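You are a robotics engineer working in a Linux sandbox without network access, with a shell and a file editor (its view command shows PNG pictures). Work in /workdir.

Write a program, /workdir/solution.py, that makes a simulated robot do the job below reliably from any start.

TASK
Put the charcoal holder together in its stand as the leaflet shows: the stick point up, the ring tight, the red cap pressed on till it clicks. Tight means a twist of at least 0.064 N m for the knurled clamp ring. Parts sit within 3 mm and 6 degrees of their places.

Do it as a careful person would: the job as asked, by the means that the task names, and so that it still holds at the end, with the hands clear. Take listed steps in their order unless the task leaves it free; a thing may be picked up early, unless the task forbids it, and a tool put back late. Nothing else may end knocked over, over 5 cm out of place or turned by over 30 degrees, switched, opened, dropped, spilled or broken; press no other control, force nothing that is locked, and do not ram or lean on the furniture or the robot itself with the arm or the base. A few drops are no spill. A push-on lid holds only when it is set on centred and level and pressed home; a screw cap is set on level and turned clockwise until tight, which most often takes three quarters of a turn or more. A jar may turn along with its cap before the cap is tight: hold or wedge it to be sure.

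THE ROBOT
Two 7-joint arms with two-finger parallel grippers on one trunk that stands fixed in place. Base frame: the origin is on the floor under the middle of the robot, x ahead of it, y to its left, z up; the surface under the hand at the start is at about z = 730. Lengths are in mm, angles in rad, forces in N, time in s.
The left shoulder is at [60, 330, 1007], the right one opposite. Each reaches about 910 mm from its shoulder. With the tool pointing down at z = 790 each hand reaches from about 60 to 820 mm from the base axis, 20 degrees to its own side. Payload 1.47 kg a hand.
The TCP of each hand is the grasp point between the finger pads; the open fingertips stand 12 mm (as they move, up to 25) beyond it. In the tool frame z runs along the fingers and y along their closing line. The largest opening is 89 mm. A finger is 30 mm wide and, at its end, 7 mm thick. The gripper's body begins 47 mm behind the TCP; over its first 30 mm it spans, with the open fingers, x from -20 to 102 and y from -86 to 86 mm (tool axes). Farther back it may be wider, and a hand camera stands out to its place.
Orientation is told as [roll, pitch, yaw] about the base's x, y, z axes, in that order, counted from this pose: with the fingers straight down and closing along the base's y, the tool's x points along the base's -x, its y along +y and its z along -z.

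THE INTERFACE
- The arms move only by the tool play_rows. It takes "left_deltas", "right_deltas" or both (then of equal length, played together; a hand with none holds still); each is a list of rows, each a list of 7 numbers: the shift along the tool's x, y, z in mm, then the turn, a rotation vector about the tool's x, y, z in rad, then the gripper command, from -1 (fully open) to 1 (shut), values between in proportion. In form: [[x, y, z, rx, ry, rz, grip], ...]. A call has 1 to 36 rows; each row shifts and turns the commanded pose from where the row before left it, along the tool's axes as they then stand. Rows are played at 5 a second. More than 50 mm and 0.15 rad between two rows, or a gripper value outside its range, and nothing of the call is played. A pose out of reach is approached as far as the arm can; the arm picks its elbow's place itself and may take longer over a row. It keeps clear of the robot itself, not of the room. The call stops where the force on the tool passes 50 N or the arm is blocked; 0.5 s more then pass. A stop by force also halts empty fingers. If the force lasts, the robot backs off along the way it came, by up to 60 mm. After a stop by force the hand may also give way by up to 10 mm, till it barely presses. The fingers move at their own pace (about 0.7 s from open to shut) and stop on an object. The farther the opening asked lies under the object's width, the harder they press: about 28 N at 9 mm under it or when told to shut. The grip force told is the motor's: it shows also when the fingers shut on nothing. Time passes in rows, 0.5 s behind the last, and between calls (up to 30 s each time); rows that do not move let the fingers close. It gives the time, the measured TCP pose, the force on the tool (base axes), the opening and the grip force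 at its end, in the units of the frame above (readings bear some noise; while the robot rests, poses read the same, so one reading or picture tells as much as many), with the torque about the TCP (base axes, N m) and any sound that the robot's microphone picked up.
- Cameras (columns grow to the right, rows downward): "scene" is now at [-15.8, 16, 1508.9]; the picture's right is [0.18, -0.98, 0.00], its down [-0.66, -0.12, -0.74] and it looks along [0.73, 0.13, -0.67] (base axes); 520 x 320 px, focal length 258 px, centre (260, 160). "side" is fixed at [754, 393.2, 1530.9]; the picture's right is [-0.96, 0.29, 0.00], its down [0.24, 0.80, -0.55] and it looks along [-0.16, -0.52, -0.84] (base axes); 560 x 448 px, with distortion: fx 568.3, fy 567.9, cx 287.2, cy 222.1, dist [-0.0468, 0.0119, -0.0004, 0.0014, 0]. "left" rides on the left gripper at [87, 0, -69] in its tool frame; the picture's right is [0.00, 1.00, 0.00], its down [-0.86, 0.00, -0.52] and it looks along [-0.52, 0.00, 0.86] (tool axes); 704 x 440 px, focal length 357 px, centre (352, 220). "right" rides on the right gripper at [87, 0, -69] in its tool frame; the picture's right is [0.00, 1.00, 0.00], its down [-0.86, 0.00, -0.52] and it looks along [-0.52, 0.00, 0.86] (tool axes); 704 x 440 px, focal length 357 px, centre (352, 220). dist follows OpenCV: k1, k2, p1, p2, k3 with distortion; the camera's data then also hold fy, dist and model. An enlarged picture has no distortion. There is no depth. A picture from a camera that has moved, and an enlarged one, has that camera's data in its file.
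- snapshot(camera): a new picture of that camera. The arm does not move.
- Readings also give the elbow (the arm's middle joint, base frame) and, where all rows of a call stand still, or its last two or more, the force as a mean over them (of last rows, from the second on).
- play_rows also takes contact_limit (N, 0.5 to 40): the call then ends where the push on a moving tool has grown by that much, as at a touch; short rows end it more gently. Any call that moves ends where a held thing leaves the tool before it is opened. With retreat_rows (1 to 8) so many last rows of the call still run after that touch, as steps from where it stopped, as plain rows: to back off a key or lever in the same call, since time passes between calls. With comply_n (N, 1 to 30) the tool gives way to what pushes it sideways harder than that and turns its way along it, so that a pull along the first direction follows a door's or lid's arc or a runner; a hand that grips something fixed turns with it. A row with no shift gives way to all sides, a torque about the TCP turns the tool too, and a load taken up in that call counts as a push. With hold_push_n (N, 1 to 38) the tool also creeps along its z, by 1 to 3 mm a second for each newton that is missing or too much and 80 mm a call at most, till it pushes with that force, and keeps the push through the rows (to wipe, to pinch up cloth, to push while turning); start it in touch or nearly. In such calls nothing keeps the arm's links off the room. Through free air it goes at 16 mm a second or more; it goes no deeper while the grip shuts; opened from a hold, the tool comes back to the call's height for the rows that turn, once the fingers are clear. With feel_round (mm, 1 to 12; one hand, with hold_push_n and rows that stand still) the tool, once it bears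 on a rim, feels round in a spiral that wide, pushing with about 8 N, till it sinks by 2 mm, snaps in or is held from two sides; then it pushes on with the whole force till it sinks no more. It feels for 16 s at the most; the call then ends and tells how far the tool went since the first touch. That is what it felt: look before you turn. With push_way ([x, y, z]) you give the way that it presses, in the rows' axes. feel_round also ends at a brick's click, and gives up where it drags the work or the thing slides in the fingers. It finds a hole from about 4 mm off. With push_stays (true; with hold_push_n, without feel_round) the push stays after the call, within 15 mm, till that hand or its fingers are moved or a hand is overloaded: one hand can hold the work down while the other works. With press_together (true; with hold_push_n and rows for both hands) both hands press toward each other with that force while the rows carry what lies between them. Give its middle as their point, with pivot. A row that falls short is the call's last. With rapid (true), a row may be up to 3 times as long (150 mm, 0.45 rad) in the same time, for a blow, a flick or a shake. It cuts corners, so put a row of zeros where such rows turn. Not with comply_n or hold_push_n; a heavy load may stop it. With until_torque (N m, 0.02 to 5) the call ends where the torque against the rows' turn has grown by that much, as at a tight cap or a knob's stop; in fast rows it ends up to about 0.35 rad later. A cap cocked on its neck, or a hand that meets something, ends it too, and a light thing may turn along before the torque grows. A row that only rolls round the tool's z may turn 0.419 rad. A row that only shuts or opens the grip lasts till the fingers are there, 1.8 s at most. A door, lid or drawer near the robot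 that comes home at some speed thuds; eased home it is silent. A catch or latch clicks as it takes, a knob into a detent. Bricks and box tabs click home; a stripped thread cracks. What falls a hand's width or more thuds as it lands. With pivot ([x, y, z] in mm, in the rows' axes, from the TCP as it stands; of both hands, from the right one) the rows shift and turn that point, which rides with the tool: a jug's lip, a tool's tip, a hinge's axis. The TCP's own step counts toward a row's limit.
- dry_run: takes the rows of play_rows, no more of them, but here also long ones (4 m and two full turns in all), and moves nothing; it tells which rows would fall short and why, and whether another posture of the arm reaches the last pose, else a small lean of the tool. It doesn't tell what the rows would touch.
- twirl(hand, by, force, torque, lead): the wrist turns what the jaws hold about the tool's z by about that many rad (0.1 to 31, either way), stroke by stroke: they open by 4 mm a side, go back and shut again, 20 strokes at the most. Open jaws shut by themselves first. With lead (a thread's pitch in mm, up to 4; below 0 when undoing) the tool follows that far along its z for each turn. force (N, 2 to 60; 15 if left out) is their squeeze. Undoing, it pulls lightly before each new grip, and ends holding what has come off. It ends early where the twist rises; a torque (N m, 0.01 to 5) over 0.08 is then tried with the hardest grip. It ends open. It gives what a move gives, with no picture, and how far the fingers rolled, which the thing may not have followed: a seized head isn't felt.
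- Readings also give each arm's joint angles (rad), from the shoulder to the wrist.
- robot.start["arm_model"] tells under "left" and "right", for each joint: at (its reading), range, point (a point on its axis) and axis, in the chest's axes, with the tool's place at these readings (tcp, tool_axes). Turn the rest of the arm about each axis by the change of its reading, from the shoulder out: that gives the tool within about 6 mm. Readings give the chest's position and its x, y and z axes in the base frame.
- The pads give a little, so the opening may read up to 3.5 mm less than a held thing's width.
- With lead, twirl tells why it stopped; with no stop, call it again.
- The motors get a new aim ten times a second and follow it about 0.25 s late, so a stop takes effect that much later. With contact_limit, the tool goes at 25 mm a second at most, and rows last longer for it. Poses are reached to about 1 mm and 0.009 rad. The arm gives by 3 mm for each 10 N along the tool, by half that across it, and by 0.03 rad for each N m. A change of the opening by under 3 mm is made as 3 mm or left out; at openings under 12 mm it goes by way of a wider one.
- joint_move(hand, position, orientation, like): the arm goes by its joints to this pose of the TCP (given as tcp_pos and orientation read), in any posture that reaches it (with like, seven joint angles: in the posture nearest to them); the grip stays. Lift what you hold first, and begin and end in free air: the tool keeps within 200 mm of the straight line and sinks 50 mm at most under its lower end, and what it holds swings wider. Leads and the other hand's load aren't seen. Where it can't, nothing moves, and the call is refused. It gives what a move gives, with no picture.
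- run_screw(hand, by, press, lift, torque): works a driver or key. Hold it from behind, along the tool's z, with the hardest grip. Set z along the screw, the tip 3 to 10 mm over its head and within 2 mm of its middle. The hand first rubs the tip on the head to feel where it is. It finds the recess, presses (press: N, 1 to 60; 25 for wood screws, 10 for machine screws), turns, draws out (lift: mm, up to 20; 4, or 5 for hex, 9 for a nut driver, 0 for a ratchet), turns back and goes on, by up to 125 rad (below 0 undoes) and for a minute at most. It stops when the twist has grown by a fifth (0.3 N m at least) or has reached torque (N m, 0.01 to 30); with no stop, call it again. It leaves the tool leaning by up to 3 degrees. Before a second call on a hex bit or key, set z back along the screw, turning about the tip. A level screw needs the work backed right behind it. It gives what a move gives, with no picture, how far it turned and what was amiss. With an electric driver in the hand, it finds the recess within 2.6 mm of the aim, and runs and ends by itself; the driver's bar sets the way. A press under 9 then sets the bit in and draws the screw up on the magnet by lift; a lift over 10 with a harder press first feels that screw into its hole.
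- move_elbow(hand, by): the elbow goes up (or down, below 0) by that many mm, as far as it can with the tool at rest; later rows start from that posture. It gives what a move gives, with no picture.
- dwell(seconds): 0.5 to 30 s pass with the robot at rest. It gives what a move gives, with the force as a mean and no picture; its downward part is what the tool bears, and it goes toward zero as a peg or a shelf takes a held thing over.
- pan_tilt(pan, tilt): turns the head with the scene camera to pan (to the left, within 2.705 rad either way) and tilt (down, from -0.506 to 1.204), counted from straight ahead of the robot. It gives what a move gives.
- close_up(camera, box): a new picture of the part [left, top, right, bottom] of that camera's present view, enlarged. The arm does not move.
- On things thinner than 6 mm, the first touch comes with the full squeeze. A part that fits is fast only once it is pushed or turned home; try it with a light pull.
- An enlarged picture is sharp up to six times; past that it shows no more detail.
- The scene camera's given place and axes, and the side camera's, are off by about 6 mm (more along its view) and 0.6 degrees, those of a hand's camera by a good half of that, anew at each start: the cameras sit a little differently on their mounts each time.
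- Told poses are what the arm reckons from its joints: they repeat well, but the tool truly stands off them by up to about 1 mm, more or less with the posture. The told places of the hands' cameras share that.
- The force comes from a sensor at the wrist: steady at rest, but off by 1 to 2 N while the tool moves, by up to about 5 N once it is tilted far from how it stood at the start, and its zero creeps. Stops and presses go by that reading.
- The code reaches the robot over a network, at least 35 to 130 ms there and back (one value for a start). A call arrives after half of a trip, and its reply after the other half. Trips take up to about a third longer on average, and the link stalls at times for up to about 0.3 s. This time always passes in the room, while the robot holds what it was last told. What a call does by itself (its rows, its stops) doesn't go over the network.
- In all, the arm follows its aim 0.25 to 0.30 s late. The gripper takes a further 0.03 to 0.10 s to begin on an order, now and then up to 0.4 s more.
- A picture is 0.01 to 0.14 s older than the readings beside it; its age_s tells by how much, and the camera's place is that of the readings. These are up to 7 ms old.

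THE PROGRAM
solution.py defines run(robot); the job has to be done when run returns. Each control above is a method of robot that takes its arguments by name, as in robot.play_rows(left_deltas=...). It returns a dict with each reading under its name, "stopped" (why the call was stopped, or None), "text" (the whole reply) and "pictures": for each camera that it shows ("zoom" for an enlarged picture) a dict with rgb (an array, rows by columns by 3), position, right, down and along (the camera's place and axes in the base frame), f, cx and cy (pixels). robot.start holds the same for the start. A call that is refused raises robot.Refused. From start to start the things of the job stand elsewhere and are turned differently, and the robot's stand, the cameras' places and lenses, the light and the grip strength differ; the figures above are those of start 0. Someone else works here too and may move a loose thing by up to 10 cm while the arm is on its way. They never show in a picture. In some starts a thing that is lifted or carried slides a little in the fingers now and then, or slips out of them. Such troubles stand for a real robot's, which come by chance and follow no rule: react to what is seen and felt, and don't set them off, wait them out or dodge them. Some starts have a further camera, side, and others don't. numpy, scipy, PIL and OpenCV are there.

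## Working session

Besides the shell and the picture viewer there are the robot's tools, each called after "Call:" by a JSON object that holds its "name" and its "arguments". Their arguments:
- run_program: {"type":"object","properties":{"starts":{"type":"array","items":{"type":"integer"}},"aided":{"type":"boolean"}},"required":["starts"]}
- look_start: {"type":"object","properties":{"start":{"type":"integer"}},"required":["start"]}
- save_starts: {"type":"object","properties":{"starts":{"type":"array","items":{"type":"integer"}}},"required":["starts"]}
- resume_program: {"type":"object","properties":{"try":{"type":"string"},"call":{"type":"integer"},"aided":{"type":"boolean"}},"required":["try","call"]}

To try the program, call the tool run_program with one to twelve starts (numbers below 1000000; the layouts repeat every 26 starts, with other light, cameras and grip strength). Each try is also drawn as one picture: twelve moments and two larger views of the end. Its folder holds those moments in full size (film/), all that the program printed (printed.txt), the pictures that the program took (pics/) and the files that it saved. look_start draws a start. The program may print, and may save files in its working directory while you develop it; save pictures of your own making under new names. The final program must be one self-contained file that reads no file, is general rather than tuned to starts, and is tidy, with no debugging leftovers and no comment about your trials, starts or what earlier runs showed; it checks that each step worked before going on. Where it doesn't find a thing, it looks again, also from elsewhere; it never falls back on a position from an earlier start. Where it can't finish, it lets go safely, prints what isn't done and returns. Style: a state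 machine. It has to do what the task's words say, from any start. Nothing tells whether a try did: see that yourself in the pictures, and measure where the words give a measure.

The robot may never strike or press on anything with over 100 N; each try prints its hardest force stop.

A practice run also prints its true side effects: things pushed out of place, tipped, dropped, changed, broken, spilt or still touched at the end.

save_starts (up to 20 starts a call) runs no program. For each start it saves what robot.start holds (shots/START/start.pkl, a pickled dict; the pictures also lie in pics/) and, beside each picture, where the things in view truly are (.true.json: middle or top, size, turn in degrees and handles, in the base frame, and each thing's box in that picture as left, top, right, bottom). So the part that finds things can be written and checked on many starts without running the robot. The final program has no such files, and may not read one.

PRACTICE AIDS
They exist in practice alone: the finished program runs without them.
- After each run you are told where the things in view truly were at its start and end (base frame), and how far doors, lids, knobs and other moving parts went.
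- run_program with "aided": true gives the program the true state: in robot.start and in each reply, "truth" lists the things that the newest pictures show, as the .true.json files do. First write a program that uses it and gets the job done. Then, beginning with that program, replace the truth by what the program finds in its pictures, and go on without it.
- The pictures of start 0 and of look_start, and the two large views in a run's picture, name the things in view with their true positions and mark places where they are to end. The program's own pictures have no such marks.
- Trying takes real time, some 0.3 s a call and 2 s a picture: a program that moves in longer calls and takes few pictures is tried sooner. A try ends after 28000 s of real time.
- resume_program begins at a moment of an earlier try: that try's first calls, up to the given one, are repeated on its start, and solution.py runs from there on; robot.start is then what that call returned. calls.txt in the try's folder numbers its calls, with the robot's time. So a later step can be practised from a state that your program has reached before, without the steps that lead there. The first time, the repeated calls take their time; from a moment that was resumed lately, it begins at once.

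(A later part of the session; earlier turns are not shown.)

View /workdir/o.jpg

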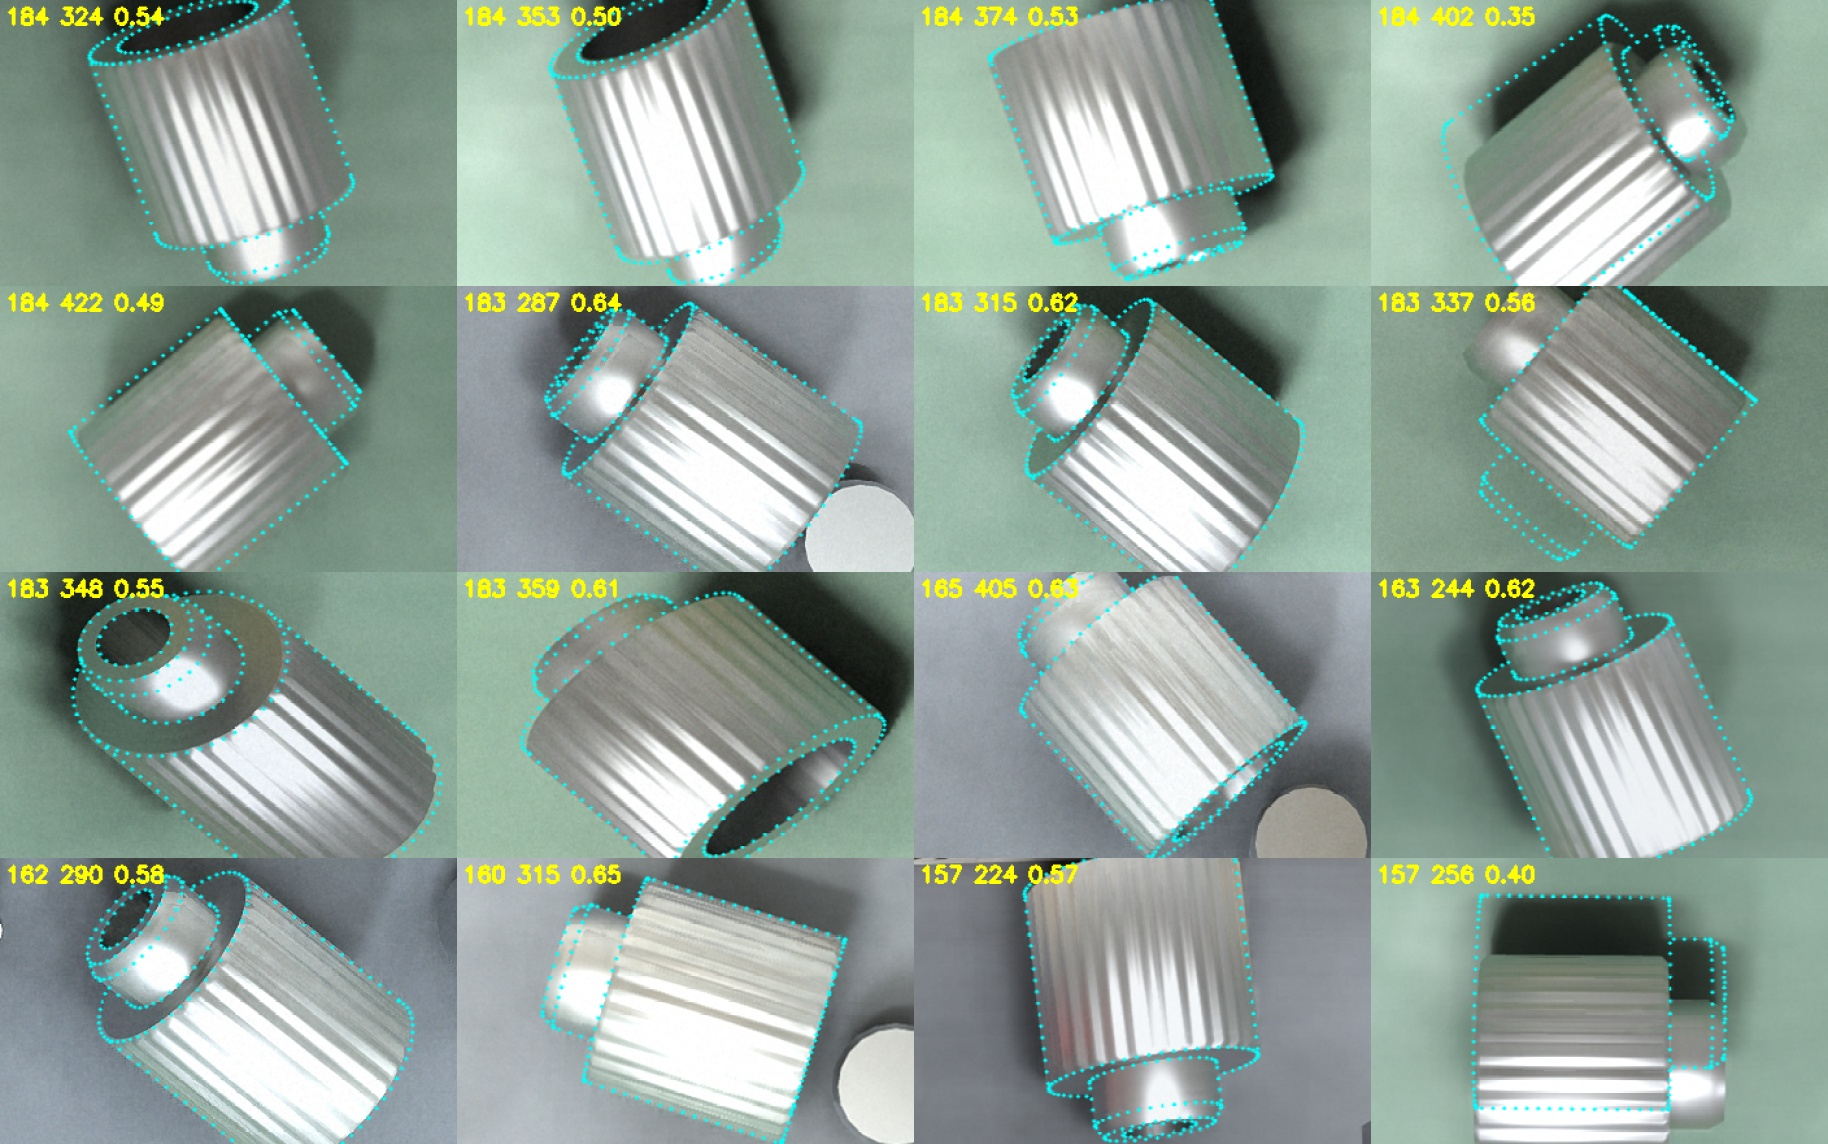

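```bash
cd /workdir && wc -l src/*.py && cat src/a_geometry.py src/b_vision.py
```

```text
  282 src/a_geometry.py
  220 src/b_vision.py
  195 src/c_scene.py
  371 src/d_arms.py
  517 src/e_job.py
   71 src/z_dev.py
 1656 total
"""Puts the charcoal holder together in its stand: barrel, collet, stick, ring, cap.

The hand cameras find each thing by fitting its shape to the edges in the picture. A state
machine (Job) fetches the parts in the leaflet's order, feels each one into its place, screws
the ring tight and presses the cap on till it clicks. A part that is moved or dropped is looked
for again and taken as it stands or lies. Lengths are in mm, angles in rad, forces in N.
"""
import enum
import itertools
import math
from collections import Counter, namedtuple

import cv2
import numpy as np
from scipy.spatial.transform import Rotation

TABLE = 730.0
X, Y, UP = np.eye(3)
SIXTH = math.pi / 3


# ------------------------------------------------------------------------------------ geometry

def turn(vector):
    return Rotation.from_rotvec(vector).as_matrix()


def unit(vectors):
    return vectors / np.maximum(np.linalg.norm(vectors, axis=-1, keepdims=True), 1e-9)


def heading(vector):
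    return math.atan2(vector[1], vector[0])


def frame(axis, toward):
    """Axes with z along `axis` and x as near to `toward` as can be."""
    y = unit(np.cross(axis, toward))
    return np.column_stack([np.cross(y, axis), y, axis])


def lattice(reach, step):
    """Points `step` apart in a box that reaches so far to each side of the origin."""
    ticks = [np.arange(-(r // step), r // step + 1) * step for r in reach]
    return np.stack(np.meshgrid(*ticks), -1).reshape(-1, 3)


def line(a, b, gap):
    """Points along a straight edge, each with the edge's direction."""
    a, b = np.array(a, float), np.array(b, float)
    n = max(1, round(np.linalg.norm(b - a) / gap))
    return np.hstack([a + np.outer((np.arange(n) + 0.5) / n, b - a), np.tile(unit(b - a), (n, 1))])


def circle(radius, z, gap):
    """Points round a level circle, each with the circle's direction."""
    a = np.linspace(0, 2 * math.pi, max(8, round(2 * math.pi * radius / gap)), endpoint=False)
    c, s = np.cos(a), np.sin(a)
    return np.column_stack([radius * c, radius * s, z + 0 * a, -s, c, 0 * a])


class Pose:
    """A place and three axes; also a rigid motion."""

    def __init__(self, p=(0, 0, 0), R=np.eye(3)):
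        self.p, self.R = np.array(p, float), R

    def __matmul__(self, other):
        return Pose(self.world(other.p), self.R @ other.R)

    def inverse(self):
        return Pose(-self.p @ self.R, self.R.T)

    def world(self, points):
        return self.p + points @ self.R.T

    def local(self, points):
        return (points - self.p) @ self.R

    def shifted(self, shift):
        return Pose(self.p + shift, self.R)

    def turned(self, vector, about):
        Q = turn(vector)
        return Pose(about + Q @ (self.p - about), Q @ self.R)

    @property
    def axis(self):
        return self.R[:, 2]


# -------------------------------------------------------------------------------------- shapes

class Turned:
    """A shape round the z axis. `outer` and `bore` list (height, radius, shows as an edge)."""

    FLATS = np.array([turn(k * SIXTH * UP) @ X for k in range(3)])
    CORNERS = np.array([turn((k + 0.5) * SIXTH * UP) @ X for k in range(7)]) / math.cos(SIXTH / 2)

    def __init__(self, outer, bore=(), hex_up_to=-1, hex_bore=False):
        self.outer, self.bore = np.array(outer, float), np.array(bore, float).reshape(-1, 3)
        self.hex_up_to, self.hex_bore = hex_up_to, hex_bore
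        self.hexagonal = hex_bore or hex_up_to > 0
        self.height, self.radius = self.outer[-1, 0], self.outer[:, 1].max()
        self.middle = self.height / 2 * UP
        widest_at = self.outer[self.outer[:, 1].argmax(), 0]
        self.lying_tilt = math.atan2(widest_at + 1, self.radius - self.radius_at(1))
        self.skin = np.vstack([circle(self.radius_at(z), z, 3)[:, :3] for z in
                               np.linspace(0, self.height, round(self.height / 3))])

    def radius_at(self, z):
        return np.interp(z, self.outer[:, 0], self.outer[:, 1])

    def solid(self, points):
        z = points[..., 2]
        round_r = np.hypot(points[..., 0], points[..., 1])
        hex_r = np.abs(points @ self.FLATS.T).max(-1) if self.hexagonal else round_r
        inside = (z > 0.1) & (z < self.height - 0.1)
        inside &= np.where(z < self.hex_up_to, hex_r, round_r) < self.radius_at(z) - 0.15
        if len(self.bore):
            bore_r = np.interp(z, self.bore[:, 0], self.bore[:, 1], left=-1)
            inside &= (hex_r if self.hex_bore else round_r) > bore_r + 0.15
        return inside

    def rim(self, z, radius, hexagonal, gap):
        if not hexagonal:
            return [circle(radius, z, gap)]
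        corners = self.CORNERS * radius + z * UP
        return [line(a, b, gap) for a, b in zip(corners, corners[1:])]

    def edges(self, eye, gap):
        """The rims, and the lines along which the sides turn away from the eye."""
        found = []
        for z, r, _ in self.outer[self.outer[:, 2] > 0]:
            found += self.rim(z, r, z <= self.hex_up_to, gap)
        for z, r, _ in self.bore[self.bore[:, 2] > 0]:
            found += self.rim(z, r, self.hex_bore, gap)
        for (z0, r0, _), (z1, r1, _) in zip(self.outer, self.outer[1:]):
            if z1 - z0 < 1.5:
                continue
            cosine = (r0 + (r1 - r0) / (z1 - z0) * (eye[2] - z0)) / (math.hypot(*eye[:2]) + 1e-6)
            ways = []
            if z1 <= self.hex_up_to:
                ways = self.CORNERS[:6]
            elif abs(cosine) < 1:
                ways = [turn((heading(eye) + s * math.acos(cosine)) * UP) @ X for s in (1, -1)]
            found += [line(w * r0 + z0 * UP, w * r1 + z1 * UP, gap) for w in ways]
        return np.vstack(found)


class Blocks:
    """A shape of boxes, each given by its lowest and its highest corner."""

    hexagonal = False

    def __init__(self, *boxes):
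        self.boxes = np.array(boxes, float)
        self.middle = self.boxes[0].mean(0)

    @property
    def skin(self):
        """Points on the boxes' tops."""
        return np.vstack([lattice(((hi - lo) / 2 + 0.01) * (X + Y), 2.5)
                          + np.append((lo + hi)[:2] / 2, hi[2]) for lo, hi in self.boxes])

    def distance(self, points):
        return np.min([np.linalg.norm(points - np.clip(points, lo, hi), axis=-1)
                       for lo, hi in self.boxes], 0)

    def solid(self, points):
        x, y, z = np.moveaxis(points, -1, 0)
        return np.any([(x > x0) & (x < x1) & (y > y0) & (y < y1) & (z > z0) & (z < z1)
                       for (x0, y0, z0), (x1, y1, z1) in self.boxes + [[0.1], [-0.1]]], 0)

    def edges(self, eye, gap):
        """The edges round the boxes' tops."""
        found = []
        for (x0, y0, _), (x1, y1, z) in self.boxes:
            corners = [(x0, y0, z), (x1, y0, z), (x1, y1, z), (x0, y1, z), (x0, y0, z)]
            found += [line(a, b, 3 * gap) for a, b in zip(corners, corners[1:])]
        return np.vstack(found)


class Body(namedtuple("Body", "shape pose")):
    """A shape at a pose; the pose's origin is the middle of its foot."""

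    def moved(self, motion):
        return Body(self.shape, motion @ self.pose)

    def shifted(self, shift):
        return Body(self.shape, self.pose.shifted(shift))

    def solid(self, points):
        return self.shape.solid(self.pose.local(points))

    @property
    def middle(self):
        return self.pose.world(self.shape.middle)

    @property
    def skin(self):
        return self.pose.world(self.shape.skin)

    @property
    def bottom(self):
        return self.skin[:, 2].min()

    @property
    def top(self):
        return self.skin[:, 2].max()

    @property
    def tilt(self):
        return math.acos(min(1, self.pose.axis[2]))

    @property
    def upright(self):
        return self.tilt < 0.7


BOARD_TOP = 18.0
SHAPES = {
    "board": Blocks([(-75, -95, 0), (75, 95, BOARD_TOP)], [(67, -95, BOARD_TOP), (75, 95, 32)]),
    "stand": Turned([(0, 46, 1), (14.7, 46, 1), (36, 23.5, 0)], [(8, 10.2, 0), (36, 10.2, 1)],
                    hex_bore=True),
    "barrel": Turned([(0, 9.3, 1), (1, 10, 0), (81.3, 10, 1), (82, 9.3, 0), (82.1, 8.7, 0),
                      (93.4, 9, 1), (94, 8, 1)], [(60, 6.7, 0), (94, 6.7, 1)], hex_up_to=82),
    "collet": Turned([(0, 5.7, 1), (0.7, 6.5, 1), (19.99, 6.5, 0), (20, 8, 1), (27.5, 8, 1),
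                      (31, 6.8, 1)], [(0, 4.25, 1), (31, 4.25, 1)]),
    "stick": Turned([(0, 3, 1), (1, 4, 1), (72, 4, 1), (86, 1, 1)]),
    "ring": Turned([(0, 13.3, 1), (25.6, 13.2, 1), (25.61, 8, 1), (31.3, 8, 1), (33, 7, 1)],
                   [(0, 9.4, 1), (20, 9.4, 0), (24, 4.6, 0), (33, 4.6, 1)]),
    "cap": Turned([(0, 11, 1), (30.2, 11, 1), (36.2, 9, 0), (38, 4, 0)],
                  [(0, 8.5, 1), (30, 8.5, 0)]),
}
SOCKET = Turned([(35, 12, 0), (36, 12, 0)], [(35, 10.2, 0), (36, 10.2, 1)], hex_bore=True)
RAIL = Blocks(*([(65, -97, 0), (77, 97, top)] for top in (BOARD_TOP, 33)))
PEGS = {name: Turned([(0, radius, 0), (12, radius, 1)])
        for name, radius in (("collet", 3.5), ("ring", 8), ("cap", 7))}

# grip: the fingers' lowest point, over the part's foot; sunk: its depth in the board's hole;
# base: the thing whose axis it is aimed at; slide: how far it may slide home by its own weight.
# Over the table: mouth, the height that the fingers keep above; entry, where the part's foot
# begins to go in or on; seat, where its foot comes to rest.
Part = namedtuple("Part", "step grip sunk base slide mouth entry seat")
PARTS = {
    "barrel": Part("barrel into the stand", 48, 13, "stand", 14, 36, 36, 8),
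    "collet": Part("collet into the barrel", 12, 0, "barrel", 14, 102, 102, 82),
    "stick": Part("stick into the collet", 50, 14, "collet", 30, 113, 113, 58),
    "ring": Part("ring on and tight", 4, 0, "collet", 12, 90, 144, 94),
    "cap": Part("cap on and clicked", 5, 0, "ring", 12, 116, 144, 117.5),
}


# --------------------------------------------------------------------------------- the gripper

FULL_OPENING = 88.7
CAMERA_MOUNT = Pose((86.7, 0, -69.4), frame(unit(np.array([-0.517, 0, 0.856])), Y))
PALM = Blocks([(-20, -86, -77), (102, 86, -47)], [(45, -45, -105), (115, 45, -55)],
              [(-42, -45, -130), (45, 45, -77)], [(-60, -60, -300), (60, 60, -130)])
# Outline of a fully open finger in the tool's axes, as the hand camera sees it.
FINGER_EDGES = [((11.45, 44.42, 10.65), (-10.55, 44.54, 10.8)),
                ((-14.5, 44.55, 7.25), (-13.66, 44.18, -22.75)),
                ((16.3, 51.19, -3.75), (16.28, 51.18, 8.25)),
                ((15.64, 50.65, 10.03), (15.76, 47.35, 9.9))]


def fingertip(opening):
    """How far the fingertips stand beyond the TCP."""
    return 24.9 - (opening - 18) ** 2 / 400


def fingers(opening, margin=0.0):
    """Both fingers with their links, in the tool's axes."""
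    y, z = opening / 2, fingertip(opening)
    boxes = np.array([[(-15, y, z - 45), (15, y + 7, z)],
                      [(-11, y + 7, z - 45), (11, y + 14, z - 12)],
                      [(-18, y + 3, -47), (18, y + 22, z - 36)],
                      [(-18, y + 22, -47), (18, y + 45, z - 52)]]) + [[-margin], [margin]]
    return Blocks(*boxes, *np.sort(boxes * (1, -1, 1), 1))


# -------------------------------------------------------------------------------------- seeing

# A pixel's red over green, blue over green and brightness (logarithms), each against the
# table's, which takes the light's and the camera's cast out; and how rough it is round there.
Tints = namedtuple("Tints", "red blue light rough")
COLOURS = {
    "table": lambda t: (abs(t.red) < 0.08) & (abs(t.blue) < 0.08),
    "board": lambda t: (abs(t.red - 0.16) < 0.07) & (abs(t.blue - 0.15) < 0.06),
    "stand": lambda t: t.blue - t.red > 0.07,
    "barrel": lambda t: (t.red > 0.27) & (t.red < 0.8) & (t.blue < 0.02),
    "collet": lambda t: (t.blue < -0.25) & (t.red < 0.8),
    "stick": lambda t: (t.light < -0.55) & (abs(t.red - 0.17) < 0.1) & (t.blue > 0.02),
    "ring": lambda t: (abs(t.red - 0.15) < 0.12) & (abs(t.blue - 0.1) < 0.1) & (t.rough > 0.04),
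    "cap": lambda t: t.red > 0.65,
}
RAY_STEPS = np.geomspace(0.4, 130, 50)[:, None]


class View:
    """A picture, the pose of its camera, and the fingers that stand in it."""

    def __init__(self, picture, camera, blind=None):
        self.rgb, self.f, self.camera, self.blind = picture["rgb"], picture["f"], camera, blind
        self.centre = np.array([picture["cx"], picture["cy"]]) - 0.5
        self.size = np.array(self.rgb.shape[1::-1])
        self.maps = {}

    def project(self, points):
        q = self.camera.local(points)
        return self.centre + self.f * q[..., :2] / np.maximum(q[..., 2:], 1)

    def rays(self, pixels):
        flat = (pixels - self.centre) / self.f
        return np.concatenate([flat, np.ones_like(flat[..., :1])], -1) @ self.camera.R.T

    def ground(self, pixels, z):
        """Where the pixels' rays come down to height z."""
        rays = self.rays(pixels)
        return self.camera.p + rays * (z - self.camera.p[2]) / np.minimum(rays[..., 2:], -0.05)

    def scale(self, points):
        """Pixels per mm."""
        return self.f / np.maximum(self.camera.local(points)[..., 2], 1)

    def shows(self, points):
        """Which points lie in the picture and clear of the fingers."""
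        pixels = self.project(points)
        seen = ((pixels > 3) & (pixels < self.size - 4)).all(-1)
        if self.blind and seen.any():
            rays = unit(points[seen] - self.camera.p)[:, None] * np.arange(50, 150, 2)[:, None]
            nearer = np.arange(50, 150, 2) < self.f / self.scale(points[seen])[:, None]
            seen[seen] = ~(self.blind.solid(self.camera.p + rays) & nearer).any(1)
        return seen

    @staticmethod
    def sample(image, pixels):
        pixels = pixels.astype(np.float32)
        return cv2.remap(image, pixels[..., 0], pixels[..., 1], cv2.INTER_LINEAR)

    def across(self, pixels, normals, blur):
        """The squared contrast across the given lines less that along them, and their sum."""
        blur = max(0.7, 2 ** (round(2 * math.log2(blur)) / 2))
        if blur not in self.maps:
            rgb = self.rgb.astype(np.float32) + 20
            soft, level = (cv2.GaussianBlur(rgb, (0, 0), k * blur) for k in (1, 4))
            gx, gy = (cv2.Sobel(soft, -1, *d) * (blur / 8) / level for d in ((1, 0), (0, 1)))
            self.maps[blur] = np.dstack([(gx * gx).sum(2), (gy * gy).sum(2), (gx * gy).sum(2)])
        xx, yy, xy = np.moveaxis(self.sample(self.maps[blur], pixels), -1, 0)
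        nx, ny = normals[..., 0], normals[..., 1]
        return (xx - yy) * (nx * nx - ny * ny) + 4 * xy * nx * ny, xx + yy

    def colour(self, name):
        """A mask of the pixels with that thing's colour. The table must fill much of the view."""
        if "tints" not in self.maps:
            log = np.log(cv2.GaussianBlur(self.rgb.astype(np.float32), (0, 0), 0.8) + 8)
            red, blue, light = log[..., 0] - log[..., 1], log[..., 2] - log[..., 1], log.mean(2)
            table = red + blue < np.percentile(red + blue, 40)
            rough = np.sqrt(abs(cv2.blur(light ** 2, (7, 7)) - cv2.blur(light, (7, 7)) ** 2))
            self.maps["tints"] = Tints(*(tint - np.median(tint[table])
                                         for tint in (red, blue, light)), rough)
        return COLOURS[name](self.maps["tints"]).astype(np.float32)

    def patch(self, body):
        """A mask of the pixels that the body covers."""
        hull = cv2.convexHull(self.project(body.skin).round().astype(np.int32))
        return cv2.fillConvexPoly(np.zeros(self.rgb.shape[:2], np.uint8), hull, 1) > 0

    def share(self, body, mask):
        """How much of the body's place in the picture the mask fills."""
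        patch = self.patch(body)
        return mask[patch].sum() / max(1, patch.sum())

    def outline(self, body, hiding=(), gap=0.7):
        """The body's edges as far as neither it nor the `hiding` bodies cover them."""
        edges = body.shape.edges(body.pose.local(self.camera.p), gap)
        points, ways = body.pose.world(edges[:, :3]), edges[:, 3:] @ body.pose.R.T
        seen = self.shows(points)
        rays = points[seen, None] + unit(self.camera.p - points[seen])[:, None] * RAY_STEPS
        seen[seen] = ~np.any([other.solid(rays).any(1) for other in (body, *hiding)], 0)
        return Outline(self, points[seen], ways[seen])


class Outline:
    """Edge points that are expected in a view, with the edges' directions."""

    def __init__(self, view, points, ways):
        self.view, self.points, self.ways = view, points, ways

    def part(self, chosen):
        return Outline(self.view, self.points[chosen], self.ways[chosen])

    def drawn(self, motion):
        """The moved points, their pixels, normals and weights (foreshortened ones count less)."""
        points = motion.world(self.points)
        pixels = self.view.project(points)
        along = self.view.project(motion.world(self.points + 0.1 * self.ways)) - pixels
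        weights = np.minimum(1, 10 * np.linalg.norm(along, axis=1) / self.view.scale(points))
        return points, pixels, unit(along)[:, ::-1] * (1, -1), weights

    def scores(self, shifts, blur):
        """How well the picture's edges run along the outline at each shift, from -1 to 1."""
        if len(self.points) < 8:
            return np.zeros(len(shifts))
        points, _, normals, weights = self.drawn(Pose())
        blur *= self.view.scale(points).mean()
        found = []
        for some in np.array_split(shifts, 1 + len(shifts) // 2000):
            across, total = self.view.across(self.view.project(points + some[:, None]),
                                             normals, blur)
            found.append(across / (total + 0.03 ** 2) @ weights / weights.sum())
        return np.concatenate(found)

    def match(self, motion, reach):
        """Finds an edge beside each point: gives the way to it, its distance and its clarity."""
        view = self.view
        points, pixels, normals, weights = self.drawn(motion)
        scale = view.scale(points)
        span = max(2.0, reach * scale.mean())
        steps = np.linspace(-span, span, 25)
        across, _ = view.across(pixels[:, None] + normals[:, None] * steps[:, None],
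                                normals[:, None], span / 6)
        contrast = np.sqrt(np.maximum(across, 0))
        before, here, after = contrast[:, :-2], contrast[:, 1:-1], contrast[:, 2:]
        peaks = here * ((here > before) & (here >= after))
        best = (peaks / (peaks + 0.05) * np.exp(-1.5 * (steps[1:-1] / span) ** 2)).argmax(1)
        a, b, c, peak = (v[np.arange(len(best)), best] for v in (before, here, after, peaks))
        between = np.clip(0.5 * (a - c) / np.minimum(a - 2 * b + c, -1e-9), -0.5, 0.5)
        offset = steps[best + 1] + between * (steps[1] - steps[0])
        slant = -((pixels - view.centre) * normals).sum(1) / view.f
        ways = unit(np.column_stack([normals, slant])) @ view.camera.R.T
        clarity = peak ** 2 / (peak ** 2 + 0.02 ** 2)
        return points, ways, offset / scale / np.hypot(1, slant), clarity, weights


def align(outlines, about, window, doubt, axes=np.eye(3), step=0.5):
    """The motion that lays the outlines on the pictures' edges, and the share that then fits.

    Shifts along `axes` are tried within `window`. The best one is refined in all six freedoms
    (turning round `about`), each as far as its `doubt` allows.
    """
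    outlines = [outline for outline in outlines if len(outline.points) >= 8]
    if not outlines:
        return Pose(), 0.0
    shifts = lattice(window, step) @ axes.T
    shift = shifts[sum(outline.scores(shifts, 0.6 * step) for outline in outlines).argmax()]
    motion, state, doubt = Pose(shift), np.zeros(6), np.array(doubt, float)
    for reach in (3 * step, 2 * step, 1, 0.7, 0.5, 0.5, 0.4):
        normal, pull, fitting = np.eye(6), -state, []
        for outline in outlines:
            points, ways, miss, clarity, weights = outline.match(motion, reach)
            slopes = np.hstack([ways @ axes, np.cross(points - about - shift, ways) @ axes]) * doubt
            weights = weights / weights.sum()
            trust = 30 * weights * clarity / ((0.4 * reach) ** 2 + miss ** 2)
            normal, pull = normal + slopes.T * trust @ slopes, pull + slopes.T @ (trust * miss)
            near = np.maximum(0.25, 0.6 / outline.view.scale(points))
            fitting.append(weights @ (clarity * np.exp(-(miss / near) ** 2)))
        state = state + np.linalg.solve(normal, pull)
        change = (state * doubt).reshape(2, 3) @ axes.T
        motion = Pose(shift).turned(change[1], about + shift).shifted(change[0])
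    return motion, float(np.mean(fitting))


def locate(views, guess, window, doubt, hiding=(), axes=np.eye(3), step=0.5, turns=((0, 0, 0),)):
    """The body near `guess` in the views, and how well it fits; each of the turns is tried."""
    results = []
    for vector in turns:
        body = guess.moved(Pose().turned(vector, guess.middle))
        outlines = [view.outline(body, hiding, gap=1.2) for view in views]
        motion, quality = align(outlines, body.middle, window, doubt, axes, step)
        results.append((body.moved(motion), quality))
    return max(results, key=lambda result: result[1])


def ends_fit(views, body, hiding):
    """How well the worse of the body's visible ends fits: poorly, if it lies the other way."""
    outlines, fits = [view.outline(body, hiding, gap=1) for view in views], [1.0]
    for end in (0, body.shape.height):
        pieces = [outline.part(abs(body.pose.local(outline.points)[:, 2] - end) < 14)
                  for outline in outlines]
        if max(len(piece.points) for piece in pieces) > 20:
            fits.append(align(pieces, body.middle, (0, 0, 0), np.zeros(6))[1])
    return min(fits)


def measure_mount(picture):
    """Where the hand camera truly sits, from the open fingers in its picture; None if unclear."""
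    edges = np.vstack([line(np.multiply(a, side), np.multiply(b, side), 0.7)
                       for a, b in FINGER_EDGES for side in ((1, 1, 1), (1, -1, 1))])
    view = View(picture, CAMERA_MOUNT)
    motion = Pose()
    for window, step in ((12, 0.8), (0, 0.3)):
        points = motion.world(edges[:, :3])
        seen = view.shows(points)
        outline = Outline(view, points[seen], edges[seen, 3:])
        further, quality = align([outline], CAMERA_MOUNT.p, [window] * 3, [3] * 3 + [0.006] * 3,
                                 CAMERA_MOUNT.R, step)
        motion = further @ motion
    return motion.inverse() @ CAMERA_MOUNT if quality > 0.7 else None
```

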